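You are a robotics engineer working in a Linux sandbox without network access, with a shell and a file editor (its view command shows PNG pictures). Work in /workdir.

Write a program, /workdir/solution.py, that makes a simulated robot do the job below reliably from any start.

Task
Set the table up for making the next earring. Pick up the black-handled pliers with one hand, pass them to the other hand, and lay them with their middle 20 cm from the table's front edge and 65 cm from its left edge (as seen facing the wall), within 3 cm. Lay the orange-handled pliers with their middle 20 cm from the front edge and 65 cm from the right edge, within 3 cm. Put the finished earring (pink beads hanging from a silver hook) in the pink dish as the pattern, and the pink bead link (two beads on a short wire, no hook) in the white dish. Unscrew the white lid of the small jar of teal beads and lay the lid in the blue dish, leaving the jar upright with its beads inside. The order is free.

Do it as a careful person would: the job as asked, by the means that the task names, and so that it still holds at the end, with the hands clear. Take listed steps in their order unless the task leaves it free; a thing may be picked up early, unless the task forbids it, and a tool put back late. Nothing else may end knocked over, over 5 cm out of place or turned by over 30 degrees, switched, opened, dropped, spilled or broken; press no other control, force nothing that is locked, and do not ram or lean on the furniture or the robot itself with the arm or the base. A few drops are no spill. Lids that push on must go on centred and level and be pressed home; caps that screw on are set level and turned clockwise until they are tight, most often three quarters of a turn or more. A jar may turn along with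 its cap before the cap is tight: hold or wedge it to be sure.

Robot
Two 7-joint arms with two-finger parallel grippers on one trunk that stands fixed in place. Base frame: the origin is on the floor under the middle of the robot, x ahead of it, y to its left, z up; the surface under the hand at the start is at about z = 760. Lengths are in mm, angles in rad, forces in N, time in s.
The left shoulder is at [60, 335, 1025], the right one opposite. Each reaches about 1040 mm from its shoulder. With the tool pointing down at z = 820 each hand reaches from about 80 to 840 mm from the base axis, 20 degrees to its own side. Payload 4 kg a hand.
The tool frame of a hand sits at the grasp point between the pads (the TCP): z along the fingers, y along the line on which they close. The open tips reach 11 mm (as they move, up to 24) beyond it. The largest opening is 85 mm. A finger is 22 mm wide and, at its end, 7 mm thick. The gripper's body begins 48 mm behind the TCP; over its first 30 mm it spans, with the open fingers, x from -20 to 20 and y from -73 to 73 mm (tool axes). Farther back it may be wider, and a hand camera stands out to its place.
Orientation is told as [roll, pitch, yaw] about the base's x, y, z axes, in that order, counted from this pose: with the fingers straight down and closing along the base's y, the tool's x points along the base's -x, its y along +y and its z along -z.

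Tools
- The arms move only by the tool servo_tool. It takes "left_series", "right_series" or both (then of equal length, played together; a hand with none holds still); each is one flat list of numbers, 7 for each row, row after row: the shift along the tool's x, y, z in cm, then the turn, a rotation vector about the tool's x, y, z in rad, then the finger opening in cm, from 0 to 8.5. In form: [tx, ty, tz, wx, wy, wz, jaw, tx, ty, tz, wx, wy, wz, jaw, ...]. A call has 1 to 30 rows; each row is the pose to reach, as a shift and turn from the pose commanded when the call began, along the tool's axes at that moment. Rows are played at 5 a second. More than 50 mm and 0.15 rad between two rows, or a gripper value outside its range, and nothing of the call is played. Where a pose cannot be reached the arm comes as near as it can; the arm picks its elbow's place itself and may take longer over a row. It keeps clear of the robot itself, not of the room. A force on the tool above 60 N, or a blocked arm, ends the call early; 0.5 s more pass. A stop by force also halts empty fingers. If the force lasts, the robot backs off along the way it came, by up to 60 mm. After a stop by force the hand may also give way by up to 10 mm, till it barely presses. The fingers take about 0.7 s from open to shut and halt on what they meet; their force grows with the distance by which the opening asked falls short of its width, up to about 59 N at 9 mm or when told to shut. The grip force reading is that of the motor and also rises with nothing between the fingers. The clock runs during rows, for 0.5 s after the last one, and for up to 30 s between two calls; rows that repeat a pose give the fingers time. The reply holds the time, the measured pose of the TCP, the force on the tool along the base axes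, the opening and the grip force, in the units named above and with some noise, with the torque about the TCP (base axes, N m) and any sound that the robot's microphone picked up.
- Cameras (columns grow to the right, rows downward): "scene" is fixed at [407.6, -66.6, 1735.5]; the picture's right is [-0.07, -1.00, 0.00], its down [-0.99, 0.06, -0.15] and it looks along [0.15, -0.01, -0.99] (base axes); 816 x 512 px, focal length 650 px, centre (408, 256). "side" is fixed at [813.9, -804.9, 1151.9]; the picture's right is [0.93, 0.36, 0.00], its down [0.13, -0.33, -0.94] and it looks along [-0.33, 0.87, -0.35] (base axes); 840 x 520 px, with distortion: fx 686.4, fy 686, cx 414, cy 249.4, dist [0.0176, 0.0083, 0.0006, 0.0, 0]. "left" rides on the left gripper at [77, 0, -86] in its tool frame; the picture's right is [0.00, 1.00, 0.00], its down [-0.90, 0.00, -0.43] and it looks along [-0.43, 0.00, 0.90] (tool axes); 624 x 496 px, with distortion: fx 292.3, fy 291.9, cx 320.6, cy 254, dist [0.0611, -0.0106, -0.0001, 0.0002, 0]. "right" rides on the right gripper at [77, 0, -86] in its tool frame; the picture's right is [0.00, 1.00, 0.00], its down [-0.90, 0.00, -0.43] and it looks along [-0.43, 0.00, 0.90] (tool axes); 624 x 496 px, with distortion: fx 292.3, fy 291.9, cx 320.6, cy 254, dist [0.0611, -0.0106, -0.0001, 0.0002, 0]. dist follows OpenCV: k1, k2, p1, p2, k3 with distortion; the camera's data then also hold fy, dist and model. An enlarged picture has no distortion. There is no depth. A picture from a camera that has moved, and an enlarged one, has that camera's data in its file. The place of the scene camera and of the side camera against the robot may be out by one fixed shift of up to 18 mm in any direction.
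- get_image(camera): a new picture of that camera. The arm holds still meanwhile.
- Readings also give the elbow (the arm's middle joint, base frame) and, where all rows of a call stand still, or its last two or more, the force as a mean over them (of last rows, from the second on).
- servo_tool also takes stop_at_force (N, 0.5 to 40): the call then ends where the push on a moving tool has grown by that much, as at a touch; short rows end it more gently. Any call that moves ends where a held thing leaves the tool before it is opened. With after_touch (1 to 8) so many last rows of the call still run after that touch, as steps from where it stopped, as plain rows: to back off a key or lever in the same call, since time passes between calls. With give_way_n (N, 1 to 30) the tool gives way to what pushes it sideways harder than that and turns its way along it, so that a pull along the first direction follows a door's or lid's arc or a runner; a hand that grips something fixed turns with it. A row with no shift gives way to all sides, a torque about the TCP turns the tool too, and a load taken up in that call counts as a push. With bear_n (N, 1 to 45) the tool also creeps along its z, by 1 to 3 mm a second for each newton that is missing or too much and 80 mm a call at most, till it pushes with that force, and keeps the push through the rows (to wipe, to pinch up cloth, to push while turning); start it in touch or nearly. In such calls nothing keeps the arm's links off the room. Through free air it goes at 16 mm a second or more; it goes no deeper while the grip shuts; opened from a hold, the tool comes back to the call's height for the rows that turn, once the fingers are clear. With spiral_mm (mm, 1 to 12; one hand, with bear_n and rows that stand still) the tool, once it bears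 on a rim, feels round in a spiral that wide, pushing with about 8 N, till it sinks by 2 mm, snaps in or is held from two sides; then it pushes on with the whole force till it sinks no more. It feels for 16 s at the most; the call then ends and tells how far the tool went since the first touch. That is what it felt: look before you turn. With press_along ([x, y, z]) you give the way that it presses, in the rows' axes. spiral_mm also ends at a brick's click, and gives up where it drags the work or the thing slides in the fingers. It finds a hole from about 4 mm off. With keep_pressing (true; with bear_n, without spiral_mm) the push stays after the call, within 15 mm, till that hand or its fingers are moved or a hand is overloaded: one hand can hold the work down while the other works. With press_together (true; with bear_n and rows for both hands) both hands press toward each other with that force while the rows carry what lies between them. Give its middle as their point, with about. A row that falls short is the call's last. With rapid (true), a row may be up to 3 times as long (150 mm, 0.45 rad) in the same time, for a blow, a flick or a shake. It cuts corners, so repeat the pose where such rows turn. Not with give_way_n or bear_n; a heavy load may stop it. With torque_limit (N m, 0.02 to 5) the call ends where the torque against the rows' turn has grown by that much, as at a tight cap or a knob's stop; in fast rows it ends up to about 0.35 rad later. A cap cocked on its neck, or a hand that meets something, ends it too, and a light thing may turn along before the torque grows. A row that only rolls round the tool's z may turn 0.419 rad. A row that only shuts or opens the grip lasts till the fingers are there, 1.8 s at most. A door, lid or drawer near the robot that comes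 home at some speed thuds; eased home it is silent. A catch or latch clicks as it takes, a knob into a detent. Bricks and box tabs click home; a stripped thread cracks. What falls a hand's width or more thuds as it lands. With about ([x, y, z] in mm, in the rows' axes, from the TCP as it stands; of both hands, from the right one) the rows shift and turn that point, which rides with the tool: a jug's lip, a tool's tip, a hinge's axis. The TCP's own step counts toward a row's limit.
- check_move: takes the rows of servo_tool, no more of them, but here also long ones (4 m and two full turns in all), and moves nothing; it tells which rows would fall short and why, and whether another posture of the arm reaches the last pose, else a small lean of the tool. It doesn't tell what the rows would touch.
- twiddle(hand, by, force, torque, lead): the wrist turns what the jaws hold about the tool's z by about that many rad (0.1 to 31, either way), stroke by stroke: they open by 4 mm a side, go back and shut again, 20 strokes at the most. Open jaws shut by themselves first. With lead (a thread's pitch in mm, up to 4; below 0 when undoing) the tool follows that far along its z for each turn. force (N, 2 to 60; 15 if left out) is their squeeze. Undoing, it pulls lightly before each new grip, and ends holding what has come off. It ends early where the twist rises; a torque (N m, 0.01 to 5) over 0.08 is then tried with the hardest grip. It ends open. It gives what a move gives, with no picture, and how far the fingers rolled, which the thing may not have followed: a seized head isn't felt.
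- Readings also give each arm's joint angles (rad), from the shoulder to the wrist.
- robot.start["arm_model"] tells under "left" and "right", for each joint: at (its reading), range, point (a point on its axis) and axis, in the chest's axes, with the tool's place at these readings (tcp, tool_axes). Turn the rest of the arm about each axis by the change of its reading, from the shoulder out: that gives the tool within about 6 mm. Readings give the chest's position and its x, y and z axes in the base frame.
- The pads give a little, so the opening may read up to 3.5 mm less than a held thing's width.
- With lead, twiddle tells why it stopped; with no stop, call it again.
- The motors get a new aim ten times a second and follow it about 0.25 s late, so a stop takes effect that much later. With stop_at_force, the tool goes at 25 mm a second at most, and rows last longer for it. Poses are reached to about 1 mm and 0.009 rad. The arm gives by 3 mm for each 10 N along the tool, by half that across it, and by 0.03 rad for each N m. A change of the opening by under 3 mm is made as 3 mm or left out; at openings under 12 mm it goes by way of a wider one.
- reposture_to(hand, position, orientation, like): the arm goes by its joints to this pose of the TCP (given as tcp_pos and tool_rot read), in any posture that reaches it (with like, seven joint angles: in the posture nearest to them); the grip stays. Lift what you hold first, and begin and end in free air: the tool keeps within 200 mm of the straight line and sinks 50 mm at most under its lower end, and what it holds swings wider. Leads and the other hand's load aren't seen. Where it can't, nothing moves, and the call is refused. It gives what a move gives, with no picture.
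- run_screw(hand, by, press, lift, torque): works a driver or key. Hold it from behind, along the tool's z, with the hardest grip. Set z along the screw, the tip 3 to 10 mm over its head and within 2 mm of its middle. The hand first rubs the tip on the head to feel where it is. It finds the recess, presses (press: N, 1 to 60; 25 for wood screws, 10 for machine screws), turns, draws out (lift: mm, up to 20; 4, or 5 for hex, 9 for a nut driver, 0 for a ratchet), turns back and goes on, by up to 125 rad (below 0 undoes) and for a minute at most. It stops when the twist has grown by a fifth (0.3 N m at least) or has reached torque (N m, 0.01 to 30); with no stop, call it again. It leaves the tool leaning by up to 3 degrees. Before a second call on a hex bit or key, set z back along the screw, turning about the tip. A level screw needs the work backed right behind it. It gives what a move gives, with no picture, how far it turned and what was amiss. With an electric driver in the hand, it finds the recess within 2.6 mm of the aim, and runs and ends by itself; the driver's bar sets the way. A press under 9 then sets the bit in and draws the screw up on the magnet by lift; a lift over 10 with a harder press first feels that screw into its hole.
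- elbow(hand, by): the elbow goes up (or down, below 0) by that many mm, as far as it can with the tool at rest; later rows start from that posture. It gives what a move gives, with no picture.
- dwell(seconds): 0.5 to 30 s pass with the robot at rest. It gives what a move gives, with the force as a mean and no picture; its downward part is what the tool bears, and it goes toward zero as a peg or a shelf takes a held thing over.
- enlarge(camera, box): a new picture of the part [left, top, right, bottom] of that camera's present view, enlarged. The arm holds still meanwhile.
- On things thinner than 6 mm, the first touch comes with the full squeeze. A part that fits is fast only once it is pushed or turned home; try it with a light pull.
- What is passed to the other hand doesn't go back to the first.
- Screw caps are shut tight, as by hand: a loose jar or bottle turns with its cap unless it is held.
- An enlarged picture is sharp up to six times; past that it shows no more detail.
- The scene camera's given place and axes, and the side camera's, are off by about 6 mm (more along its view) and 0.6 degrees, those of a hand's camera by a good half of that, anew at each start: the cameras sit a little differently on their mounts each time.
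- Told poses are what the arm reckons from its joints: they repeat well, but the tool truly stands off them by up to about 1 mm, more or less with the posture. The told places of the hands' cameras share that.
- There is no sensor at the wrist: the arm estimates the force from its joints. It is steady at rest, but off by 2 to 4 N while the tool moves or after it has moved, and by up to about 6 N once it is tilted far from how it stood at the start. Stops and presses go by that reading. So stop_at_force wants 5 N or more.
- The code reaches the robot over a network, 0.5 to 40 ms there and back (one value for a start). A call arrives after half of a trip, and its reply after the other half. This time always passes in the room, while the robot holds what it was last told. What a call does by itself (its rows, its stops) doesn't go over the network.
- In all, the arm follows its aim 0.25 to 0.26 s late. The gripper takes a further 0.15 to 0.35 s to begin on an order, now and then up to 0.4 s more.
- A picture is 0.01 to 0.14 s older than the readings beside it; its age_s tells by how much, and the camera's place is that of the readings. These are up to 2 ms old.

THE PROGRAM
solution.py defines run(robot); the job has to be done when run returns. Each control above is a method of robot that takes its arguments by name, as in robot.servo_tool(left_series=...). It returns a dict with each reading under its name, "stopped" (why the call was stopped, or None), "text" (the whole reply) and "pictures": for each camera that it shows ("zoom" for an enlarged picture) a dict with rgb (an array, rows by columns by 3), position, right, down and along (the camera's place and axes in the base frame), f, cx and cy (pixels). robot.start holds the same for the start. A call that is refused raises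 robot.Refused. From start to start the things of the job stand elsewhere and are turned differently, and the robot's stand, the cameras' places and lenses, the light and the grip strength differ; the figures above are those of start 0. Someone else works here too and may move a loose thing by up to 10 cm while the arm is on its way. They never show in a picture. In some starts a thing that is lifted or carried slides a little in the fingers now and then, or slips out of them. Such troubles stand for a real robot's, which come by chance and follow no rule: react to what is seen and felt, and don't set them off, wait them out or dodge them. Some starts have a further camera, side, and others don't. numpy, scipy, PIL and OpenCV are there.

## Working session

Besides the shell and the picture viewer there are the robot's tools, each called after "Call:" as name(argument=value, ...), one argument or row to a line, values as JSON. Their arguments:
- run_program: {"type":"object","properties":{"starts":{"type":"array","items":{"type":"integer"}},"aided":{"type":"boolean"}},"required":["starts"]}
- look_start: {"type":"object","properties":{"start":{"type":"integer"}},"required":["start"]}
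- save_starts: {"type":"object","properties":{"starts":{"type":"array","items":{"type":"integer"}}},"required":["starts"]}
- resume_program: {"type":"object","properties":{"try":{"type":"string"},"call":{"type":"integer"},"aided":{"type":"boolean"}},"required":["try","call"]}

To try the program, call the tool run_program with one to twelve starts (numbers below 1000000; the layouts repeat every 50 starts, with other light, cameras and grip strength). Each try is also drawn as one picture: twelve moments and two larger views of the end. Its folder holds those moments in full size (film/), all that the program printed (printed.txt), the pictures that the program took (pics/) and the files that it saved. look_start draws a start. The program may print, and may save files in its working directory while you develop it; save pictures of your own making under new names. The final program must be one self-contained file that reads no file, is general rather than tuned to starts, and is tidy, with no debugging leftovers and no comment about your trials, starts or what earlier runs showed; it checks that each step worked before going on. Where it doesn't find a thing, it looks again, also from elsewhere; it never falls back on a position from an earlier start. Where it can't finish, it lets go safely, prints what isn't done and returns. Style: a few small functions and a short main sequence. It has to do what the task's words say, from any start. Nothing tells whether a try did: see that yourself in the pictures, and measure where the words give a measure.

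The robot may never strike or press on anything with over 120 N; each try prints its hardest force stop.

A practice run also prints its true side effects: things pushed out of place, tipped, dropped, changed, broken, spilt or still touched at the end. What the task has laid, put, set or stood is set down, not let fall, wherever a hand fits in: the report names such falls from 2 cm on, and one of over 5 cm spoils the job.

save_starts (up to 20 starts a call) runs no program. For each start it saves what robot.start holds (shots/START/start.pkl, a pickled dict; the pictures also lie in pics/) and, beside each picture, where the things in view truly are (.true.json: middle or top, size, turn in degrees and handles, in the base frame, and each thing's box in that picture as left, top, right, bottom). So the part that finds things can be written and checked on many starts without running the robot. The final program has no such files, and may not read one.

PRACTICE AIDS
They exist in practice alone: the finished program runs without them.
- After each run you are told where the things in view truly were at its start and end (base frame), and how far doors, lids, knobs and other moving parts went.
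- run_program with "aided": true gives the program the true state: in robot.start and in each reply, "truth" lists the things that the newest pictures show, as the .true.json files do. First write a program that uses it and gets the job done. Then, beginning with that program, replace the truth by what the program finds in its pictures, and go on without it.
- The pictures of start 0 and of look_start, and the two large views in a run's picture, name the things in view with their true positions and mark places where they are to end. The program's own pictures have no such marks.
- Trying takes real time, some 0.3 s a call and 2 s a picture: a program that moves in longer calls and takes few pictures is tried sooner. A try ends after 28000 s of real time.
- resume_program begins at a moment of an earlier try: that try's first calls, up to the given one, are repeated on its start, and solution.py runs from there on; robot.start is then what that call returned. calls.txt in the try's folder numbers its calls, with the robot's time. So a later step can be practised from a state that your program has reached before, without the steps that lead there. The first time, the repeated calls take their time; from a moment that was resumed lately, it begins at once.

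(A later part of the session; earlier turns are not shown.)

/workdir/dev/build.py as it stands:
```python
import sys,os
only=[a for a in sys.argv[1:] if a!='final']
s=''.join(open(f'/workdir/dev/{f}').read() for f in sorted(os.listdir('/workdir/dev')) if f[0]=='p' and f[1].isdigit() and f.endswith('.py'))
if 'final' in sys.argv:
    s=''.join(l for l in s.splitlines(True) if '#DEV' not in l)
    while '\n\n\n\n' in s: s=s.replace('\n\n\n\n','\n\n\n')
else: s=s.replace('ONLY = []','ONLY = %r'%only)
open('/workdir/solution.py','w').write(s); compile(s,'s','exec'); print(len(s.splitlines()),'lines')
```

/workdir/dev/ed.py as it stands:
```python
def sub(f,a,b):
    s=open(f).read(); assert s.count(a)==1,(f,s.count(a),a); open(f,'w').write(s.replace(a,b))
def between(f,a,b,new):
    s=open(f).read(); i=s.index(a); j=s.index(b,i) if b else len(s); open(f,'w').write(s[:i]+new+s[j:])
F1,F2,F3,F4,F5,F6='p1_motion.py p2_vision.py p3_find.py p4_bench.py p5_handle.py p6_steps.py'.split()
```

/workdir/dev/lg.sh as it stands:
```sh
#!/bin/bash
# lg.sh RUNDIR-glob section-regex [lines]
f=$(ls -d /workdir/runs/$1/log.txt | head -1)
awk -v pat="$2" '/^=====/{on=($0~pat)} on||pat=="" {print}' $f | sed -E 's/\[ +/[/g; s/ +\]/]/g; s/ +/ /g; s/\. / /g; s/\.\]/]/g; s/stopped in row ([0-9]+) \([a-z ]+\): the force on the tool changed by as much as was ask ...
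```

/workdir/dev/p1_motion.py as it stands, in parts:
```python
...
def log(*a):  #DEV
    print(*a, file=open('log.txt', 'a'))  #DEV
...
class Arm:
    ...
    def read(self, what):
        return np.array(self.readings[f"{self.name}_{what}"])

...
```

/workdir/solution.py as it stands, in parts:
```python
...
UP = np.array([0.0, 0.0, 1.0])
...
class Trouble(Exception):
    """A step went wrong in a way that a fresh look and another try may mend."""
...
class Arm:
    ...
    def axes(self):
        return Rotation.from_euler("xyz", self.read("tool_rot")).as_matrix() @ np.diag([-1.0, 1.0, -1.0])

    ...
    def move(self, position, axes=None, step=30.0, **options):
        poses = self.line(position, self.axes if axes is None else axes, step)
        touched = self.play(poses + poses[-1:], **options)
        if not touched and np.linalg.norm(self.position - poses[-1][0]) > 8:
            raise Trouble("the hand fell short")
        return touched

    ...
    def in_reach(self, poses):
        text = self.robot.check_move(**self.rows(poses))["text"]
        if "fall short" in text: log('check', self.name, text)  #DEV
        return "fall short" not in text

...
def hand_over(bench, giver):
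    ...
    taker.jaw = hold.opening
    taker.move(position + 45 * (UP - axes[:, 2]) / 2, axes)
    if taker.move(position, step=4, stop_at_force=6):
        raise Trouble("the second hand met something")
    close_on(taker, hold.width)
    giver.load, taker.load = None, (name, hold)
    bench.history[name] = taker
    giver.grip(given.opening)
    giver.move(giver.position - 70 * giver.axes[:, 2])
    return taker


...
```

Call:
run_program(
  starts=[11,170,36,57,34,32,67,120,203,258],
)

```text
start 11: the program ran to its end; ended at 370 s after 301 calls; force stops 0; side effects: none; picture: runs/019_start11/film.png
truly, at the start (base frame, mm): flat-nose pliers middle [839.0, 86.0, 765.0], turned -90.0 degrees; work table top [750.0, 150.0, 760.0], turned -90.0 degrees; round-nose pliers middle [749.0, 48.0, 766.0], turned -90.0 degrees; sorting dish middle [810.0, -110.0, 772.0], turned -90.0 degrees; bead link middle [794.0, 246.0, 763.0], turned 114.0 degrees; sorting dish middle [593.0, -217.0, 772.0], turned -156.0 degrees; teal bead jar middle [580.0, -90.0, 789.0], turned -90.0 degrees; sorting dish middle [522.0, 5.0, 772.0], turned 91.0 degrees; jar lid middle [580.0, -90.0, 815.0], turned -90.0 degrees; ear hook middle [705.0, 226.0, 761.0], turned -29.0 degrees; steel bangle middle [750.0, -185.0, 762.0], turned -90.0 degrees; brass bangle middle [720.0, -270.0, 762.0], turned -90.0 degrees; ear hook middle [720.0, 195.0, 761.0], turned -92.0 degrees; ear hook middle [737.0, 291.0, 761.0], turned -1.0 degrees; ear hook middle [720.0, 169.0, 761.0], turned -166.0 degrees; sponge middle [680.0, -380.0, 776.0]
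truly, at the end (base frame, mm): flat-nose pliers middle [552.0, 260.0, 765.0], turned 67.0 degrees; work table top [750.0, 150.0, 760.0], turned -90.0 degrees; round-nose pliers middle [547.0, 47.0, 766.0], turned 156.0 degrees; sorting dish middle [810.0, -110.0, 772.0], turned -90.0 degrees; bead link middle [592.0, -219.0, 767.0], turned 55.0 degrees; sorting dish middle [593.0, -217.0, 772.0], turned -156.0 degrees; teal bead jar middle [580.0, -88.0, 789.0], turned -89.0 degrees; sorting dish middle [508.0, -20.0, 772.0], turned 94.0 degrees; kitchen scale tare button middle [624.0, 715.0, 779.0], slid to -0.0 (shut 0.0, open 2.0); water jug middle [730.0, -525.0, 832.0], turned -70.0 degrees; sponge middle [680.0, -380.0, 776.0]; kitchen scale middle [710.0, 770.0, 769.0], turned -90.0 degrees; brass bangle middle [720.0, -270.0, 762.0], turned -90.0 degrees
truly, parts that move: round-nose pliers handle turns from 0 (shut) to 15 (open) degrees: -0 at the start, -0 to -0 on the way, -0 at the end; kitchen scale tare button slides from 0 (shut) to 2 (open) mm: -0 at the start, -0 to -0 on the way, -0 at the end; cleaner start key slides from 0 (shut) to 2 (open) mm: -0 at the start, -0 to -0 on the way, -0 at the end; bead drop turns from -125 (shut) to 125 (open) degrees: -101.7 at the start, -101.7 to -9.1 on the way, -12.2 at the end; flat-nose pliers handle turns from 0 (shut) to 24 (open) degrees: -0 at the start, -0 to -0 on the way, -0 at the end; pin end turns from 0 (shut) to 85 (open) degrees: 0 at the start, 0 to 0 on the way, 0 at the end

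start 170: the program ran to its end; ended at 369 s after 295 calls; force stops 0; side effects: none; picture: runs/019_start170/film.png
truly, at the start (base frame, mm): flat-nose pliers middle [739.0, 36.0, 765.0], turned -90.0 degrees; work table top [650.0, 100.0, 760.0], turned -90.0 degrees; round-nose pliers middle [615.0, 27.0, 766.0], turned -90.0 degrees; bead earring middle [753.0, 129.0, 761.0], turned 129.0 degrees; sorting dish middle [556.0, -224.0, 772.0], turned 9.0 degrees; bead link middle [694.0, 196.0, 763.0], turned 114.0 degrees; sorting dish middle [396.0, -144.0, 772.0], turned -104.0 degrees; teal bead jar middle [480.0, -140.0, 789.0], turned -90.0 degrees; sorting dish middle [518.0, -12.0, 772.0], turned 102.0 degrees; jar lid middle [480.0, -140.0, 815.0], turned -90.0 degrees; ear hook middle [605.0, 176.0, 761.0], turned -29.0 degrees; ear hook middle [621.0, 119.0, 761.0], turned 9.0 degrees; ear hook middle [621.0, 150.0, 761.0], turned -5.0 degrees; ear hook middle [620.0, 145.0, 761.0], turned -92.0 degrees; round-nose pliers handle middle [589.0, 23.0, 766.0], turned to -0.0 degrees (shut 0.0, open 15.0); ear hook middle [620.0, 119.0, 761.0], turned -166.0 degrees
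truly, at the end (base frame, mm): flat-nose pliers middle [453.0, 210.0, 765.0], turned 80.0 degrees; work table top [650.0, 100.0, 760.0], turned -90.0 degrees; round-nose pliers middle [447.0, -5.0, 766.0], turned -116.0 degrees; bead earring middle [543.0, -222.0, 765.0], turned 114.0 degrees; sorting dish middle [556.0, -224.0, 772.0], turned 9.0 degrees; bead link middle [396.0, -143.0, 767.0], turned 76.0 degrees; sorting dish middle [396.0, -144.0, 772.0], turned -104.0 degrees; teal bead jar middle [479.0, -136.0, 789.0], turned -90.0 degrees; sorting dish middle [516.0, -12.0, 772.0], turned 101.0 degrees; water jug middle [630.0, -575.0, 832.0], turned -70.0 degrees; sponge middle [580.0, -430.0, 776.0]; brass bangle middle [620.0, -320.0, 762.0], turned -90.0 degrees; bead drop middle [552.0, -230.0, 767.0], turned to -123.2 degrees (shut -125.0, open 125.0); steel bangle middle [650.0, -235.0, 762.0], turned -90.0 degrees; cleaner start key middle [786.0, -466.0, 802.0], slid to -0.0 (shut 0.0, open 2.0); cleaner time key middle [786.0, -394.0, 802.0], slid to -0.0 (shut 0.0, open 2.0)
truly, parts that move: round-nose pliers handle turns from 0 (shut) to 15 (open) degrees: -0 at the start, -0 to -0 on the way, -0 at the end; cleaner time key slides from 0 (shut) to 2 (open) mm: -0 at the start, -0 to -0 on the way, -0 at the end; cleaner start key slides from 0 (shut) to 2 (open) mm: -0 at the start, -0 to -0 on the way, -0 at the end; kitchen scale tare button slides from 0 (shut) to 2 (open) mm: -0 at the start, -0 to -0 on the way, -0 at the end; pin end turns from 0 (shut) to 85 (open) degrees: -0 at the start, -0 to -0 on the way, -0 at the end; bead drop turns from -125 (shut) to 125 (open) degrees: -101.7 at the start, -125 to -101.7 on the way, -123.2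 at the end; flat-nose pliers handle turns from 0 (shut) to 24 (open) degrees: -0 at the start, -0 to -0 on the way, -0 at the end

start 36: the program ran to its end; ended at 376 s after 297 calls; force stops 0; side effects: none; picture: runs/019_start36/film.png
truly, at the start (base frame, mm): flat-nose pliers middle [739.0, 36.0, 765.0], turned -90.0 degrees; work table top [650.0, 100.0, 760.0], turned -90.0 degrees; round-nose pliers middle [663.0, 7.0, 766.0], turned -90.0 degrees; bead earring middle [797.0, 126.0, 761.0], turned 115.0 degrees; sorting dish middle [574.0, -45.0, 772.0], turned 99.0 degrees; bead link middle [694.0, 196.0, 763.0], turned 114.0 degrees; sorting dish middle [492.0, -238.0, 772.0], turned -101.0 degrees; teal bead jar middle [480.0, -140.0, 789.0], turned -90.0 degrees; sorting dish middle [301.0, 73.0, 772.0], turned 32.0 degrees; jar lid middle [480.0, -140.0, 815.0], turned -90.0 degrees; brass bangle middle [620.0, -320.0, 762.0], turned -90.0 degrees; steel bangle middle [650.0, -235.0, 762.0], turned -90.0 degrees; sponge middle [580.0, -430.0, 776.0]; ear hook middle [605.0, 176.0, 761.0], turned -29.0 degrees; ear hook middle [621.0, 119.0, 761.0], turned 9.0 degrees; ear hook middle [621.0, 150.0, 761.0], turned -5.0 degrees
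truly, at the end (base frame, mm): flat-nose pliers middle [450.0, 210.0, 765.0], turned 82.0 degrees; work table top [650.0, 100.0, 760.0], turned -90.0 degrees; round-nose pliers middle [456.0, -8.0, 766.0], turned -118.0 degrees; bead earring middle [579.0, -42.0, 766.0], turned 50.0 degrees; sorting dish middle [574.0, -45.0, 772.0], turned 99.0 degrees; bead link middle [492.0, -240.0, 767.0], turned -28.0 degrees; sorting dish middle [492.0, -238.0, 772.0], turned -101.0 degrees; teal bead jar middle [483.0, -141.0, 789.0], turned -90.0 degrees; sorting dish middle [304.0, 72.0, 772.0], turned 31.0 degrees; kitchen scale tare button middle [524.0, 665.0, 779.0], slid to -0.0 (shut 0.0, open 2.0); sponge middle [580.0, -430.0, 776.0]; water jug middle [630.0, -575.0, 832.0], turned -70.0 degrees; kitchen scale middle [610.0, 720.0, 769.0], turned -90.0 degrees; brass bangle middle [620.0, -320.0, 762.0], turned -90.0 degrees; head pin middle [568.0, 314.0, 761.0], turned 160.0 degrees; head pin middle [572.0, 314.0, 761.0], turned 164.0 degrees
truly, parts that move: kitchen scale tare button slides from 0 (shut) to 2 (open) mm: -0 at the start, -0 to -0 on the way, -0 at the end; cleaner start key slides from 0 (shut) to 2 (open) mm: -0 at the start, -0 to -0 on the way, -0 at the end; flat-nose pliers handle turns from 0 (shut) to 24 (open) degrees: -0 at the start, -0 to -0 on the way, -0 at the end; bead drop turns from -125 (shut) to 125 (open) degrees: -101.7 at the start, -101.7 to -10.9 on the way, -10.9 at the end; round-nose pliers handle turns from 0 (shut) to 15 (open) degrees: -0 at the start, -0 to -0 on the way, -0 at the end

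start 57: the program ran to its end; ended at 435 s after 347 calls; force stops 0; side effects: none; picture: runs/019_start57/film.png
truly, at the start (base frame, mm): flat-nose pliers middle [739.0, 86.0, 765.0], turned -90.0 degrees; work table top [650.0, 150.0, 760.0], turned -90.0 degrees; round-nose pliers middle [662.0, 32.0, 766.0], turned -90.0 degrees; sorting dish middle [710.0, -110.0, 772.0], turned -90.0 degrees; bead link middle [694.0, 246.0, 763.0], turned 114.0 degrees; sorting dish middle [438.0, -184.0, 772.0], turned 7.0 degrees; teal bead jar middle [480.0, -90.0, 789.0], turned -90.0 degrees; sorting dish middle [453.0, 181.0, 772.0], turned -7.0 degrees; jar lid middle [480.0, -90.0, 815.0], turned -90.0 degrees; brass bangle middle [620.0, -270.0, 762.0], turned -90.0 degrees; steel bangle middle [650.0, -185.0, 762.0], turned -90.0 degrees; ear hook middle [592.0, 305.0, 761.0], turned -35.0 degrees; ear hook middle [621.0, 200.0, 761.0], turned -5.0 degrees; ear hook middle [620.0, 195.0, 761.0], turned -92.0 degrees; ear hook middle [621.0, 170.0, 761.0], turned 9.0 degrees; sponge middle [580.0, -380.0, 776.0]
truly, at the end (base frame, mm): flat-nose pliers middle [438.0, 245.0, 765.0], turned -144.0 degrees; work table top [650.0, 150.0, 760.0], turned -90.0 degrees; round-nose pliers middle [459.0, 48.0, 766.0], turned -73.0 degrees; sorting dish middle [710.0, -110.0, 772.0], turned -90.0 degrees; bead link middle [440.0, -184.0, 767.0], turned 44.0 degrees; sorting dish middle [438.0, -184.0, 772.0], turned 7.0 degrees; teal bead jar middle [481.0, -90.0, 789.0], turned -91.0 degrees; sorting dish middle [451.0, 180.0, 772.0], turned -7.0 degrees; water jug middle [630.0, -525.0, 832.0], turned -70.0 degrees; sponge middle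 [580.0, -380.0, 776.0]; kitchen scale middle [610.0, 770.0, 769.0], turned -90.0 degrees; brass bangle middle [620.0, -270.0, 762.0], turned -90.0 degrees; flat-nose pliers handle middle [466.0, 272.0, 764.0], turned to -0.0 degrees (shut 0.0, open 24.0); cleaner start key middle [786.0, -416.0, 802.0], slid to -0.0 (shut 0.0, open 2.0); teardrop pendant mould middle [750.0, 680.0, 764.0], turned -90.0 degrees; cleaner time key middle [786.0, -344.0, 802.0], slid to -0.0 (shut 0.0, open 2.0)
truly, parts that move: round-nose pliers handle turns from 0 (shut) to 15 (open) degrees: -0 at the start, -0 to -0 on the way, -0 at the end; cleaner time key slides from 0 (shut) to 2 (open) mm: -0 at the start, -0 to -0 on the way, -0 at the end; kitchen scale tare button slides from 0 (shut) to 2 (open) mm: -0 at the start, -0 to -0 on the way, -0 at the end; cleaner start key slides from 0 (shut) to 2 (open) mm: -0 at the start, -0 to -0 on the way, -0 at the end; flat-nose pliers handle turns from 0 (shut) to 24 (open) degrees: -0 at the start, -0 to -0 on the way, -0 at the end; bead drop turns from -125 (shut) to 125 (open) degrees: -101.7 at the start, -101.7 to -6.5 on the way, -6.7 at the end; pin end turns from 0 (shut) to 85 (open) degrees: 0 at the start, 0 to 0 on the way, 0 at the end
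trouble: stopped in row 1 (right hand): the arm was blocked (arm near
trouble: the fingers closed on nothing

start 34: the program ran to its end; ended at 378 s after 292 calls; force stops 0; side effects: none; picture: runs/019_start34/film.png
truly, at the start (base frame, mm): flat-nose pliers middle [739.0, -14.0, 765.0], turned -90.0 degrees; work table top [650.0, 50.0, 760.0], turned -90.0 degrees; round-nose pliers middle [576.0, -45.0, 766.0], turned -90.0 degrees; sorting dish middle [525.0, -315.0, 772.0], turned -105.0 degrees; bead link middle [694.0, 146.0, 763.0], turned 114.0 degrees; sorting dish middle [399.0, -313.0, 772.0], turned 125.0 degrees; teal bead jar middle [480.0, -190.0, 789.0], turned -90.0 degrees; sorting dish middle [566.0, -174.0, 772.0], turned -174.0 degrees; jar lid middle [480.0, -190.0, 815.0], turned -90.0 degrees; brass bangle middle [620.0, -370.0, 762.0], turned -90.0 degrees; sponge middle [580.0, -480.0, 776.0]; steel bangle middle [650.0, -285.0, 762.0], turned -90.0 degrees; ear hook middle [605.0, 126.0, 761.0], turned -29.0 degrees; ear hook middle [620.0, 95.0, 761.0], turned -92.0 degrees; ear hook middle [621.0, 69.0, 761.0], turned 9.0 degrees; round-nose pliers handle middle [550.0, -49.0, 766.0], turned to -0.0 degrees (shut 0.0, open 15.0)
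truly, at the end (base frame, mm): flat-nose pliers middle [454.0, 160.0, 765.0], turned 67.0 degrees; work table top [650.0, 50.0, 760.0], turned -90.0 degrees; round-nose pliers middle [457.0, -53.0, 766.0], turned -88.0 degrees; sorting dish middle [523.0, -315.0, 772.0], turned -107.0 degrees; bead link middle [398.0, -315.0, 767.0], turned 29.0 degrees; sorting dish middle [399.0, -313.0, 772.0], turned 125.0 degrees; teal bead jar middle [481.0, -189.0, 789.0], turned -90.0 degrees; sorting dish middle [564.0, -174.0, 772.0], turned -174.0 degrees; sponge middle [580.0, -480.0, 776.0]; water jug middle [630.0, -625.0, 832.0], turned -70.0 degrees; bead drop middle [521.0, -314.0, 767.0], turned to -124.6 degrees (shut -125.0, open 125.0); kitchen scale middle [610.0, 670.0, 769.0], turned -90.0 degrees; brass bangle middle [620.0, -370.0, 762.0], turned -90.0 degrees; steel bangle middle [650.0, -285.0, 762.0], turned -90.0 degrees; jar lid middle [560.0, -173.0, 770.0], turned -95.0 degrees; teardrop pendant mould middle [750.0, 580.0, 764.0], turned -90.0 degrees
truly, parts that move: round-nose pliers handle turns from 0 (shut) to 15 (open) degrees: -0 at the start, -0 to -0 on the way, -0 at the end; bead drop turns from -125 (shut) to 125 (open) degrees: -101.7 at the start, -125 to -97.2 on the way, -124.6 at the end; cleaner time key slides from 0 (shut) to 2 (open) mm: -0 at the start, -0 to -0 on the way, -0 at the end; kitchen scale tare button slides from 0 (shut) to 2 (open) mm: -0 at the start, -0 to -0 on the way, -0 at the end; cleaner start key slides from 0 (shut) to 2 (open) mm: -0 at the start, -0 to -0 on the way, -0 at the end; flat-nose pliers handle turns from 0 (shut) to 24 (open) degrees: -0 at the start, -0 to -0 on the way, -0 at the end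; pin end turns from 0 (shut) to 85 (open) degrees: -0 at the start, -0 to -0 on the way, -0 at the end

start 32: the program ran to its end; ended at 396 s after 320 calls; force stops 0; side effects: none; picture: runs/019_start32/film.png
truly, at the start (base frame, mm): flat-nose pliers middle [789.0, -14.0, 765.0], turned -90.0 degrees; work table top [700.0, 50.0, 760.0], turned -90.0 degrees; round-nose pliers middle [607.0, -52.0, 766.0], turned -90.0 degrees; bead earring middle [722.0, 89.0, 761.0], turned 121.0 degrees; sorting dish middle [749.0, -445.0, 772.0], turned 175.0 degrees; bead link middle [744.0, 146.0, 763.0], turned 114.0 degrees; sorting dish middle [422.0, -224.0, 772.0], turned 22.0 degrees; teal bead jar middle [530.0, -190.0, 789.0], turned -90.0 degrees; sorting dish middle [546.0, 263.0, 772.0], turned -133.0 degrees; jar lid middle [530.0, -190.0, 815.0], turned -90.0 degrees; round-nose pliers handle middle [582.0, -55.0, 766.0], turned to -0.0 degrees (shut 0.0, open 15.0); steel bangle middle [700.0, -285.0, 762.0], turned -90.0 degrees; brass bangle middle [670.0, -370.0, 762.0], turned -90.0 degrees; ear hook middle [655.0, 126.0, 761.0], turned -29.0 degrees; ear hook middle [643.0, 205.0, 761.0], turned -35.0 degrees; sponge middle [630.0, -480.0, 776.0]
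truly, at the end (base frame, mm): flat-nose pliers middle [500.0, 161.0, 765.0], turned 66.0 degrees; work table top [700.0, 50.0, 760.0], turned -90.0 degrees; round-nose pliers middle [506.0, -53.0, 766.0], turned -87.0 degrees; bead earring middle [754.0, -436.0, 765.0], turned 14.0 degrees; sorting dish middle [749.0, -445.0, 772.0], turned 175.0 degrees; bead link middle [427.0, -223.0, 767.0], turned 48.0 degrees; sorting dish middle [422.0, -224.0, 772.0], turned 22.0 degrees; teal bead jar middle [529.0, -189.0, 789.0], turned -90.0 degrees; sorting dish middle [545.0, 261.0, 772.0], turned -133.0 degrees; sponge middle [630.0, -480.0, 776.0]; water jug middle [680.0, -625.0, 832.0], turned -70.0 degrees; brass bangle middle [670.0, -370.0, 762.0], turned -90.0 degrees; bead drop middle [744.0, -443.0, 767.0], turned to -124.7 degrees (shut -125.0, open 125.0); jar lid middle [543.0, 258.0, 770.0], turned -40.0 degrees; steel bangle middle [700.0, -285.0, 762.0], turned -90.0 degrees
truly, parts that move: round-nose pliers handle turns from 0 (shut) to 15 (open) degrees: -0 at the start, -0 to -0 on the way, -0 at the end; kitchen scale tare button slides from 0 (shut) to 2 (open) mm: -0 at the start, -0 to -0 on the way, -0 at the end; cleaner start key slides from 0 (shut) to 2 (open) mm: -0 at the start, -0 to -0 on the way, -0 at the end; cleaner time key slides from 0 (shut) to 2 (open) mm: -0 at the start, -0 to -0 on the way, -0 at the end; pin end turns from 0 (shut) to 85 (open) degrees: -0 at the start, -0 to -0 on the way, 0 at the end; bead drop turns from -125 (shut) to 125 (open) degrees: -101.7 at the start, -125 to -101.7 on the way, -124.7 at the end; flat-nose pliers handle turns from 0 (shut) to 24 (open) degrees: -0 at the start, -0 to 0.2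 on the way, -0 at the end; cleaner lid turns from 0 (shut) to 100 (open) degrees: -0 at the start, -0 to -0 on the way, -0 at the end

start 67: the program ran to its end; ended at 390 s after 300 calls; force stops 0; side effects: none; picture: runs/019_start67/film.png
truly, at the start (base frame, mm): flat-nose pliers middle [739.0, 36.0, 765.0], turned -90.0 degrees; work table top [650.0, 100.0, 760.0], turned -90.0 degrees; round-nose pliers middle [557.0, 20.0, 766.0], turned -90.0 degrees; bead earring middle [645.0, 50.0, 761.0], turned 171.0 degrees; sorting dish middle [710.0, -160.0, 772.0], turned -90.0 degrees; bead link middle [694.0, 196.0, 763.0], turned 114.0 degrees; sorting dish middle [512.0, -247.0, 772.0], turned 130.0 degrees; teal bead jar middle [480.0, -140.0, 789.0], turned -90.0 degrees; sorting dish middle [446.0, -24.0, 772.0], turned 131.0 degrees; jar lid middle [480.0, -140.0, 815.0], turned -90.0 degrees; ear hook middle [605.0, 176.0, 761.0], turned -29.0 degrees; ear hook middle [593.0, 255.0, 761.0], turned -35.0 degrees; ear hook middle [621.0, 150.0, 761.0], turned -5.0 degrees; ear hook middle [620.0, 145.0, 761.0], turned -92.0 degrees; ear hook middle [621.0, 119.0, 761.0], turned 9.0 degrees; ear hook middle [620.0, 119.0, 761.0], turned -166.0 degrees
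truly, at the end (base frame, mm): flat-nose pliers middle [451.0, 213.0, 765.0], turned 79.0 degrees; work table top [650.0, 100.0, 760.0], turned -90.0 degrees; round-nose pliers middle [448.0, 0.0, 766.0], turned 168.0 degrees; bead earring middle [714.0, -156.0, 765.0], turned 68.0 degrees; sorting dish middle [710.0, -160.0, 772.0], turned -90.0 degrees; bead link middle [517.0, -241.0, 767.0], turned -112.0 degrees; sorting dish middle [512.0, -247.0, 772.0], turned 130.0 degrees; teal bead jar middle [480.0, -138.0, 789.0], turned -91.0 degrees; sorting dish middle [436.0, -64.0, 772.0], turned 136.0 degrees; water jug middle [630.0, -575.0, 832.0], turned -70.0 degrees; sponge middle [580.0, -430.0, 776.0]; brass bangle middle [620.0, -320.0, 762.0], turned -90.0 degrees; steel bangle middle [650.0, -235.0, 762.0], turned -90.0 degrees; cleaner start key middle [786.0, -466.0, 802.0], slid to -0.0 (shut 0.0, open 2.0); cleaner time key middle [786.0, -394.0, 802.0], slid to -0.0 (shut 0.0, open 2.0); kinked eye pin middle [629.0, 288.0, 760.0], turned -10.0 degrees
truly, parts that move: round-nose pliers handle turns from 0 (shut) to 15 (open) degrees: -0 at the start, -0 to -0 on the way, -0 at the end; kitchen scale tare button slides from 0 (shut) to 2 (open) mm: -0 at the start, -0 to -0 on the way, -0 at the end; cleaner start key slides from 0 (shut) to 2 (open) mm: -0 at the start, -0 to -0 on the way, -0 at the end; bead drop turns from -125 (shut) to 125 (open) degrees: -101.7 at the start, -101.7 to -1.2 on the way, -1.6 at the end; flat-nose pliers handle turns from 0 (shut) to 24 (open) degrees: -0 at the start, -0 to -0 on the way, -0 at the end; cleaner time key slides from 0 (shut) to 2 (open) mm: -0 at the start, -0 to -0 on the way, -0 at the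 end; pin end turns from 0 (shut) to 85 (open) degrees: -0 at the start, -0 to -0 on the way, -0 at the end

start 120: the program ran to its end; ended at 526 s after 402 calls; force stops 0; side effects: none; picture: runs/019_start120/film.png
truly, at the start (base frame, mm): flat-nose pliers middle [739.0, 36.0, 765.0], turned -90.0 degrees; work table top [650.0, 100.0, 760.0], turned -90.0 degrees; round-nose pliers middle [615.0, 27.0, 766.0], turned -90.0 degrees; bead earring middle [753.0, 129.0, 761.0], turned 129.0 degrees; sorting dish middle [556.0, -224.0, 772.0], turned 9.0 degrees; bead link middle [694.0, 196.0, 763.0], turned 114.0 degrees; sorting dish middle [396.0, -144.0, 772.0], turned -104.0 degrees; teal bead jar middle [480.0, -140.0, 789.0], turned -90.0 degrees; sorting dish middle [518.0, -12.0, 772.0], turned 102.0 degrees; jar lid middle [480.0, -140.0, 815.0], turned -90.0 degrees; brass bangle middle [620.0, -320.0, 762.0], turned -90.0 degrees; steel bangle middle [650.0, -235.0, 762.0], turned -90.0 degrees; sponge middle [580.0, -430.0, 776.0]; ear hook middle [605.0, 176.0, 761.0], turned -29.0 degrees; gift box lid middle [770.0, -260.0, 781.0], turned -90.0 degrees; round-nose pliers handle middle [589.0, 23.0, 766.0], turned to -0.0 degrees (shut 0.0, open 15.0)
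truly, at the end (base frame, mm): flat-nose pliers middle [452.0, 210.0, 765.0], turned 81.0 degrees; work table top [650.0, 100.0, 760.0], turned -90.0 degrees; round-nose pliers middle [443.0, -7.0, 766.0], turned -113.0 degrees; bead earring middle [545.0, -223.0, 765.0], turned 143.0 degrees; sorting dish middle [556.0, -224.0, 772.0], turned 9.0 degrees; bead link middle [395.0, -145.0, 767.0], turned 57.0 degrees; sorting dish middle [396.0, -144.0, 772.0], turned -104.0 degrees; teal bead jar middle [475.0, -136.0, 789.0], turned -74.0 degrees; sorting dish middle [517.0, -12.0, 772.0], turned 102.0 degrees; kitchen scale tare button middle [524.0, 665.0, 779.0], slid to -0.0 (shut 0.0, open 2.0); water jug middle [630.0, -575.0, 832.0], turned -70.0 degrees; sponge middle [580.0, -430.0, 776.0]; kitchen scale middle [610.0, 720.0, 769.0], turned -90.0 degrees; brass bangle middle [620.0, -320.0, 762.0], turned -90.0 degrees; bead drop middle [557.0, -227.0, 767.0], turned to -124.7 degrees (shut -125.0, open 125.0); head pin middle [576.0, 313.0, 761.0], turned 169.0 degrees
truly, parts that move: round-nose pliers handle turns from 0 (shut) to 15 (open) degrees: -0 at the start, -0 to -0 on the way, -0 at the end; kitchen scale tare button slides from 0 (shut) to 2 (open) mm: -0 at the start, -0 to -0 on the way, -0 at the end; flat-nose pliers handle turns from 0 (shut) to 24 (open) degrees: -0 at the start, -0 to -0 on the way, -0 at the end; bead drop turns from -125 (shut) to 125 (open) degrees: -101.7 at the start, -125 to -101.7 on the way, -124.7 at the end; pin end turns from 0 (shut) to 85 (open) degrees: -0 at the start, -0 to -0 on the way, -0 at the end
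trouble: the hand fell short
trouble: the hand fell short
trouble: a pose is out of reach

start 203: the program ran to its end; ended at 377 s after 294 calls; force stops 0; side effects: none; picture: runs/019_start203/film.png
truly, at the start (base frame, mm): flat-nose pliers middle [789.0, -14.0, 765.0], turned -90.0 degrees; work table top [700.0, 50.0, 760.0], turned -90.0 degrees; round-nose pliers middle [652.0, -70.0, 766.0], turned -90.0 degrees; bead earring middle [583.0, 226.0, 761.0], turned -166.0 degrees; sorting dish middle [760.0, -210.0, 772.0], turned -90.0 degrees; bead link middle [744.0, 146.0, 763.0], turned 114.0 degrees; sorting dish middle [422.0, -257.0, 772.0], turned -1.0 degrees; teal bead jar middle [530.0, -190.0, 789.0], turned -90.0 degrees; sorting dish middle [405.0, -56.0, 772.0], turned -177.0 degrees; bead drop middle [593.0, 236.0, 763.0], turned to -101.7 degrees (shut -125.0, open 125.0); ear hook middle [643.0, 205.0, 761.0], turned -35.0 degrees; ear hook middle [655.0, 126.0, 761.0], turned -29.0 degrees; head pin middle [626.0, 263.0, 761.0], turned 169.0 degrees; jar lid middle [530.0, -190.0, 815.0], turned -90.0 degrees; head pin middle [635.0, 266.0, 761.0], turned 178.0 degrees; head pin middle [639.0, 263.0, 761.0], turned -178.0 degrees
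truly, at the end (base frame, mm): flat-nose pliers middle [505.0, 162.0, 765.0], turned 65.0 degrees; work table top [700.0, 50.0, 760.0], turned -90.0 degrees; round-nose pliers middle [508.0, -50.0, 766.0], turned -73.0 degrees; sorting dish middle [760.0, -210.0, 772.0], turned -90.0 degrees; bead link middle [419.0, -257.0, 767.0], turned 27.0 degrees; sorting dish middle [422.0, -257.0, 772.0], turned -1.0 degrees; teal bead jar middle [531.0, -184.0, 789.0], turned -89.0 degrees; sorting dish middle [405.0, -55.0, 772.0], turned -177.0 degrees; kitchen scale tare button middle [574.0, 615.0, 779.0], slid to -0.0 (shut 0.0, open 2.0); sponge middle [630.0, -480.0, 776.0]; water jug middle [680.0, -625.0, 832.0], turned -70.0 degrees; kitchen scale middle [660.0, 670.0, 769.0], turned -90.0 degrees; brass bangle middle [670.0, -370.0, 762.0], turned -90.0 degrees; steel bangle middle [700.0, -285.0, 762.0], turned -90.0 degrees
truly, parts that move: bead drop turns from -125 (shut) to 125 (open) degrees: -101.7 at the start, -101.7 to -6.4 on the way, -7.9 at the end; kitchen scale tare button slides from 0 (shut) to 2 (open) mm: -0 at the start, -0 to -0 on the way, -0 at the end; round-nose pliers handle turns from 0 (shut) to 15 (open) degrees: -0 at the start, -0 to -0 on the way, -0 at the end; cleaner start key slides from 0 (shut) to 2 (open) mm: -0 at the start, -0 to -0 on the way, -0 at the end; cleaner time key slides from 0 (shut) to 2 (open) mm: -0 at the start, -0 to -0 on the way, -0 at the end; flat-nose pliers handle turns from 0 (shut) to 24 (open) degrees: -0 at the start, -0 to 0.3 on the way, -0 at the end; pin end turns from 0 (shut) to 85 (open) degrees: -0 at the start, -0 to -0 on the way, -0 at the end; pin end turns from 0 (shut) to 85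 (open) degrees: -0 at the start, -0 to -0 on the way, -0 at the end

start 258: the program ran to its end; ended at 345 s after 278 calls; force stops 0; side effects: none; picture: runs/019_start258/film.png
truly, at the start (base frame, mm): flat-nose pliers middle [739.0, 86.0, 765.0], turned -90.0 degrees; work table top [650.0, 150.0, 760.0], turned -90.0 degrees; round-nose pliers middle [611.0, 53.0, 766.0], turned -90.0 degrees; sorting dish middle [637.0, -71.0, 772.0], turned -100.0 degrees; bead link middle [694.0, 246.0, 763.0], turned 114.0 degrees; sorting dish middle [400.0, -208.0, 772.0], turned 89.0 degrees; teal bead jar middle [480.0, -90.0, 789.0], turned -90.0 degrees; sorting dish middle [365.0, 54.0, 772.0], turned -88.0 degrees; jar lid middle [480.0, -90.0, 815.0], turned -90.0 degrees; ear hook middle [593.0, 305.0, 761.0], turned -35.0 degrees; bead drop middle [680.0, 209.0, 763.0], turned to -101.7 degrees (shut -125.0, open 125.0); round-nose pliers handle middle [585.0, 49.0, 766.0], turned to -0.0 degrees (shut 0.0, open 15.0); brass bangle middle [620.0, -270.0, 762.0], turned -90.0 degrees; steel bangle middle [650.0, -185.0, 762.0], turned -90.0 degrees; sponge middle [580.0, -380.0, 776.0]; flat-nose pliers handle middle [734.0, 125.0, 764.0], turned to -0.0 degrees (shut 0.0, open 24.0)
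truly, at the end (base frame, mm): flat-nose pliers middle [452.0, 263.0, 765.0], turned 80.0 degrees; work table top [650.0, 150.0, 760.0], turned -90.0 degrees; round-nose pliers middle [460.0, 44.0, 766.0], turned -74.0 degrees; sorting dish middle [634.0, -70.0, 772.0], turned -98.0 degrees; bead link middle [399.0, -208.0, 767.0], turned 59.0 degrees; sorting dish middle [400.0, -208.0, 772.0], turned 89.0 degrees; teal bead jar middle [479.0, -91.0, 789.0], turned -89.0 degrees; sorting dish middle [364.0, 53.0, 772.0], turned -88.0 degrees; water jug middle [630.0, -525.0, 832.0], turned -70.0 degrees; kitchen scale tare button middle [524.0, 715.0, 779.0], slid to -0.0 (shut 0.0, open 2.0); sponge middle [580.0, -380.0, 776.0]; kitchen scale middle [610.0, 770.0, 769.0], turned -90.0 degrees; brass bangle middle [620.0, -270.0, 762.0], turned -90.0 degrees; cleaner start key middle [786.0, -416.0, 802.0], slid to -0.0 (shut 0.0, open 2.0); teardrop pendant mould middle [750.0, 680.0, 764.0], turned -90.0 degrees; flat-nose pliers handle middle [451.0, 224.0, 764.0], turned to -0.0 degrees (shut 0.0, open 24.0)
truly, parts that move: bead drop turns from -125 (shut) to 125 (open) degrees: -101.7 at the start, -125 to -95.7 on the way, -124.9 at the end; round-nose pliers handle turns from 0 (shut) to 15 (open) degrees: -0 at the start, -0 to -0 on the way, -0 at the end; flat-nose pliers handle turns from 0 (shut) to 24 (open) degrees: -0 at the start, -0 to -0 on the way, -0 at the end; kitchen scale tare button slides from 0 (shut) to 2 (open) mm: -0 at the start, -0 to -0 on the way, -0 at the end; cleaner start key slides from 0 (shut) to 2 (open) mm: -0 at the start, -0 to -0 on the way, -0 at the end; pin end turns from 0 (shut) to 85 (open) degrees: 0 at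 the start, 0 to 0 on the way, 0 at the end
```

```bash
cd /workdir/dev && for r in 019_start57 019_start120; do echo "## $r"; W=330 ./lg.sh $r "" | sed -E 's/ T \[[^]]*\]//' | grep -E -B6 "^TROUBLE" | grep -vE "^(pic|glance)" | cut -c1-300; done
```

```text
## 019_start57
in hand [3.9 -4.7] -4.5 0.8078959744322204
 185.2 left [499.9 127.3 907.9] [0 -0.5 -0.5] [-121 37 -0] F [-2.4 1.9 -0.5] jaw 31.6 0.1 [-0.44 1.26 2.17] 
 188.2 left [492.8 116 868.4] [-0.2 -0.1 0.4] [-121 37 -0] F [-0.1 1.8 0.2] jaw 31.6 0.0 [-0.45 1.15 2.2] 
 189.9 left [492.1 116.4 868.4] [-0.7 0.4 0] [-120 38 -0] F [-3.4 3.1 -0.2] jaw 11.2 35.6 [-0.45 1.15 2.2] 
 191.4 right [416.4 164.7 870.2] [-1.2 0.7 -0.3] [23 43 -0] F [0.8 -0.5 1] jaw 26.4 0.0 [0.47 0.11 -1.29] 
 192.1 right [416.4 164.7 870.2] [44 18.4 -51.3] [23 43 -0] F [0.8 -0.5 1] jaw 26.4 0.2 [0.47 0.11 -1.29] stopped in row 1 (right hand): the arm was blocked (arm near the robot's body); the commanded pose is now the measured one 
TROUBLE stopped in row 1 (right hand): the arm was blocked (arm near the robot's body); the commanded pose is now the measured one
--
 232.9 left [550.8 73.2 872.1] [0.8 0.3 0.6] [-22 17 0] F [-2.1 0.6 0] jaw 26.0 0.1 [-1.87 -1.08 2.08] 
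 233.9 left [549.3 72.2 826.3] [-0.7 -0.7 0.3] [-22 17 0] F [-1.1 0.6 1.7] jaw 26.0 0.0 [-1.78 -1.01 2] 
 236.8 left [549.8 73 792.9] [-0.2 0.1 12.6] [-22 17 0] F [-1.6 0.6 2.4] jaw 26.4 0.9 [-1.7 -0.97 1.94] TOUCH 12 
 237.8 left [550.8 73.5 792.7] [1 0.5 -1] [-22 17 0] F [-1.2 0.2 1.1] jaw 26.0 0.0 [-1.7 -0.97 1.95] 
 239.5 left [550 73.3 793.5] [-0.8 -0.2 0.8] [-22 17 0] F [-1.1 0.5 0.2] jaw 2.4 0.0 [-1.7 -0.97 1.94] 
 241.2 left [550 73.3 793.5] [0 0 0] [-22 17 0] F [-1.2 0.9 -0.6] jaw 26.4 0.0 [-1.7 -0.97 1.94] 
TROUBLE the fingers closed on nothing
## 019_start120
 269.1 left [455.5 -91.7 1011.3] [1.3 -0.8 -0.4] [-52 47 -9] F [-2.2 -2.1 0] jaw 84.7 0.1 [-1.72 -0.36 2.15] 
 270.8 left [422.3 -40.6 918.8] [0.1 0.3 -0.2] [-60 34 0] F [0.4 -2 1] jaw 84.7 0.1 [-1.72 -0.51 2.21] 
lid [(array([-2.4, 2.3]), np.float32(0.58952415))]
 275.0 left [478.7 -132.3 870.8] [0.7 2.1 -0.4] [-87 34 -0] F [-1.3 -0.4 1.7] jaw 56.8 0.0 [-1.45 -1.38 3.06] 
 275.7 left [478.7 -132.1 871] [0.7 2.3 34.8] [-87 34 -0] F [-1.3 -0.4 1.7] jaw 56.8 0.1 [-1.45 -1.38 3.06] 
TROUBLE the hand fell short
--
 308.3 right [489.2 -156.5 783.1] [0.1 -0.1 0.2] [120 54 -0] F [-0.9 -1.7 6.9] jaw 46.0 65.8 [0.29 1.16 1.82] 
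 312.6 left [421.9 -40.2 916.3] [-1 0 -2.7] [-60 34 0] F [-0.3 -1.4 0.5] jaw 84.7 0.2 [-1.49 -1.1 2.15] 
lid [(array([-2.9, 0.8]), np.float32(0.59594953))]
 317.2 left [475.4 -135 871.7] [-2.7 0.2 0.5] [-88 35 -0] F [-0.9 -3.1 -0.5] jaw 56.8 0.0 [-1.5 -1.3 3.06] 
 317.9 left [475.1 -135.1 871.5] [-3 0.1 35.3] [-88 35 -0] F [-0.9 -3 -0.5] jaw 56.8 0.1 [-1.5 -1.3 3.06] 
TROUBLE the hand fell short
--
 366.5 left [520.5 268.6 991] [0.5 -1.4 1] [-0 12 -0] F [0.9 -3.3 -2.4] jaw 84.7 0.1 [-2.19 -1.32 2.18] 
 371.9 left [452.9 -90.3 1008.2] [0.8 0.1 -1.6] [-52 47 -9] F [0.6 -1.4 0.5] jaw 84.7 0.0 [-1.76 -0.35 2.19] 
 373.6 left [422.4 -41.8 919.2] [0.3 -0.1 0.2] [-60 34 0] F [-0.1 -2.7 2.6] jaw 84.7 0.1 [-1.74 -0.5 2.22] 
check left left hand would fall short: row 1 (row 1: joint 7 at its end (1 is at the shoulder); short by 4.0 mm and 0.017 rad; another posture of the arm reaches the last pose)
check left left hand would fall short: row 2 (row 2: joint 7 at its end (1 is at the shoulder); short by 4.0 mm and 0.017 rad; another posture of the arm reaches the last pose)
check left left hand would fall short: row 3, 4, 5, 6, 7, 8, 9, 10, 11, 12, 20, 21 (row 3: joint 7 at its end (1 is at the shoulder); short by 1.0 mm and 0.297 rad; another posture of the arm reaches the last pose)
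TROUBLE a pose is out of reach
```

```bash
cd /workdir/dev && grep -n -i "repost" *.py | cut -c1-200 | head; grep -h -i "repost" /workdir/runs/0*/log.txt | cut -c1-200 | head -12; grep -l -i "repost" /workdir/runs/0*/calls.txt | wc -l; grep -h -i "repost" /workdir/runs/0*/calls.txt | cut -c1-220 | head -8
python - <<'E'
import glob,re,collections,numpy as np
c=collections.Counter()
for f in sorted(glob.glob('/workdir/runs/01[5679]_*/log.txt')):
    flips=collections.Counter(); n=collections.Counter(); sec=''; first={}
    for l in open(f):
        if l.startswith('====='): sec=l.split()[3]
        m=re.match(r'\s+[\d.]+ (left|right) ',l)
        if m:
            q=[float(x) for x in re.findall(r'-?\d+\.?\d*',re.search(r'jaw [^\[]*\[([^\]]*)\]',l)[1])]
            pos=[float(x) for x in re.findall(r'-?\d+\.?\d*',l)][1:4]
            if abs(pos[0]-430)<5 and pos[2]>1030:
                n[m[1]]+=1
                if q[1]<0: flips[m[1]]+=1; first.setdefault(m[1],sec)
    t=open(f).read()
    c[(tuple(sorted(first.items())),'detour' in t,'out of reach' in t or 'fell short' in t or 'blocked' in t)]+=1
for k,v in sorted(c.items(),key=str): print(k,v)
E
```

```text
last_good.py:243:        log('reposture', self.name, np.round(joints, 2))  #DEV
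last_good.py:247:        self.readings.update(self.robot.reposture_to(hand=self.name, position=lifted.tolist(),
reposture left [-1.28  0.25 -1.16  1.85  0.7   1.06 -1.35]
reposture right [-1.14  0.23 -1.32  1.9   0.71  1.18 -1.64]
reposture left [ 0.53  0.48 -0.64  2.23  1.34  0.81 -2.3 ]
reposture left [ 1.63  0.83 -0.41  2.33 -2.35 -1.33 -0.21]
reposture left [ 1.63  0.83 -0.41  2.33 -2.35 -1.33 -0.21]
reposture left [-0.21  1.27 -0.74  0.94 -0.28  1.45  1.97]
reposture left [ 0.99  0.71 -0.46  1.88 -2.22 -1.33  0.38]
reposture left [ 1.45  0.83 -0.41  2.03 -1.56 -1.33  0.36]
reposture left [ 0.81  0.76 -0.43  1.53  0.88  1.32 -2.38]
reposture left [ 0.26  0.54 -0.59  2.16  1.71  0.53 -2.  ]
reposture left [ 0.01  0.52 -0.6   2.2   2.01  0.28 -1.89]
reposture left [ 0.48  0.6  -0.54  2.01  1.43  0.74 -2.07]
9
2 7.7 s reposture_to
9 18.4 s reposture_to
19 30.4 s reposture_to
3 12.1 s reposture_to
15 30.7 s reposture_to
3 12.1 s reposture_to
15 29.9 s reposture_to
3 12.0 s reposture_to
((('left', 'lay'),), True, True) 1
((('left', 'lid'), ('right', 'lay')), False, False) 4
((('left', 'lid'), ('right', 'lay')), True, False) 5
((('left', 'lid'), ('right', 'lay')), True, True) 1
((('left', 'lid'), ('right', 'lid')), False, False) 6
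((('left', 'lid'), ('right', 'lid')), True, False) 1
((('left', 'lid'), ('right', 'lid')), True, True) 1
((('left', 'lid'),), False, False) 11
((('left', 'lid'),), True, False) 11
((('left', 'lid'),), True, True) 1
((('right', 'lay'),), True, True) 2
((('right', 'lid'),), True, False) 1
((), True, False) 1
```

```bash
cd /workdir/dev && cat > e3.py <<'E'
from ed import *
sub(F1,'''            raise Trouble("the hand fell short")
''','''            self.barred.append(poses[-1][:2])
            raise Trouble("the hand fell short")
''')
sub(F6,'''    giver.move(giver.position - 70 * giver.axes[:, 2])
''','''    back = giver.position - 70 * giver.axes[:, 2]
    giver.move(back if giver.in_reach([(back, giver.axes, giver.jaw)]) else giver.position + 30 * UP)
''')
E
python e3.py && python build.py final && cd .. && awk 'length>120{print FNR": "length}' solution.py | tr '\n' ' '; python - <<'E'
import ast,re,collections
s=open('/workdir/solution.py').read(); t=ast.parse(s)
defs=set()
for n in t.body:
    if isinstance(n,(ast.FunctionDef,ast.ClassDef)):
        defs.add(n.name)
        if isinstance(n,ast.ClassDef): defs|={m.name for m in n.body if isinstance(m,ast.FunctionDef)}
    elif isinstance(n,ast.Assign):
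        defs|={x.id for tg in n.targets for x in ast.walk(tg) if isinstance(x,ast.Name)}
    elif isinstance(n,(ast.Import,ast.ImportFrom)): defs|={(a.asname or a.name) for a in n.names}
print('\nunused',[d for d in defs if len(re.findall(r'\b'+d+r'\b',s))<2])
for f in ast.walk(t):
    if isinstance(f,ast.FunctionDef):
        st={x.id for x in ast.walk(f) if isinstance(x,ast.Name) and isinstance(x.ctx,ast.Store)}|{a.arg for a in f.args.args}
        ld={x.id for x in ast.walk(f) if isinstance(x,ast.Name) and isinstance(x.ctx,ast.Load)}
        if st-ld-{'_','self'}: print(f.name,st-ld-{'_'})
        if f.end_lineno-f.lineno>27: print('long',f.name,f.end_lineno-f.lineno)
import builtins
known=defs|set(dir(builtins))|{x.id for x in ast.walk(t) if isinstance(x,ast.Name) and isinstance(x.ctx,ast.Store)}|{x.arg for x in ast.walk(t) if isinstance(x,ast.arg)}|{x.name for x in ast.walk(t) if isinstance(x,(ast.FunctionDef,ast.ExceptHandler))}
print('undefined',{x.id for x in ast.walk(t) if isinstance(x,ast.Name)}-known)
E
grep -n "#" solution.py | grep -v "# -----"
```

```text
1345 lines
470: 121 923: 123 1080: 121 1136: 128 
unused []
pad_pixels {'side'}
long sort_beads 29
long hand_over 31
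long unscrew 33
undefined set()
18:# The wall cabinet overhangs the table from this far behind the front edge, at this height.
381:# Pliers lie with the pivot at the origin and the nose along x; `handle` is the left one's centre line,
382:# and `middles` are the middle of the whole tool and that of the half that carries the pivot.
390:# The earring's hook from its hinge, which is 8 mm from the middle of the two beads.
573:    # A hook may reach over to the link, so only the pair that it fits best is the earring.
593:# Places to search, from the table's left and front edges: a grid, then a wider one between its points.
754:            # Glare on the glass can hide the beads, so it also counts where an earlier view put the jar.
848:# A way to hold a thing: the pads' lowest corner in the thing's own frame, the hand's heading against the
849:# thing's yaw, its tilt, the width between the pads, and the opening with which the hand comes and goes.
851:# A hand with such a hold, with the thing at `xy`, turned by `yaw` and `lift` over the table.
1044:# Each step first looks whether its part of the job stands done and says so; if not, it makes one try.
1046:# The pliers go within SLACK of their goal; a dish nearer to it than DISH_CLEARANCE is slid, by LEEWAY at most.
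1336:        # Later rounds check that all still stands and mend what doesn't, till nothing moves during one.
```

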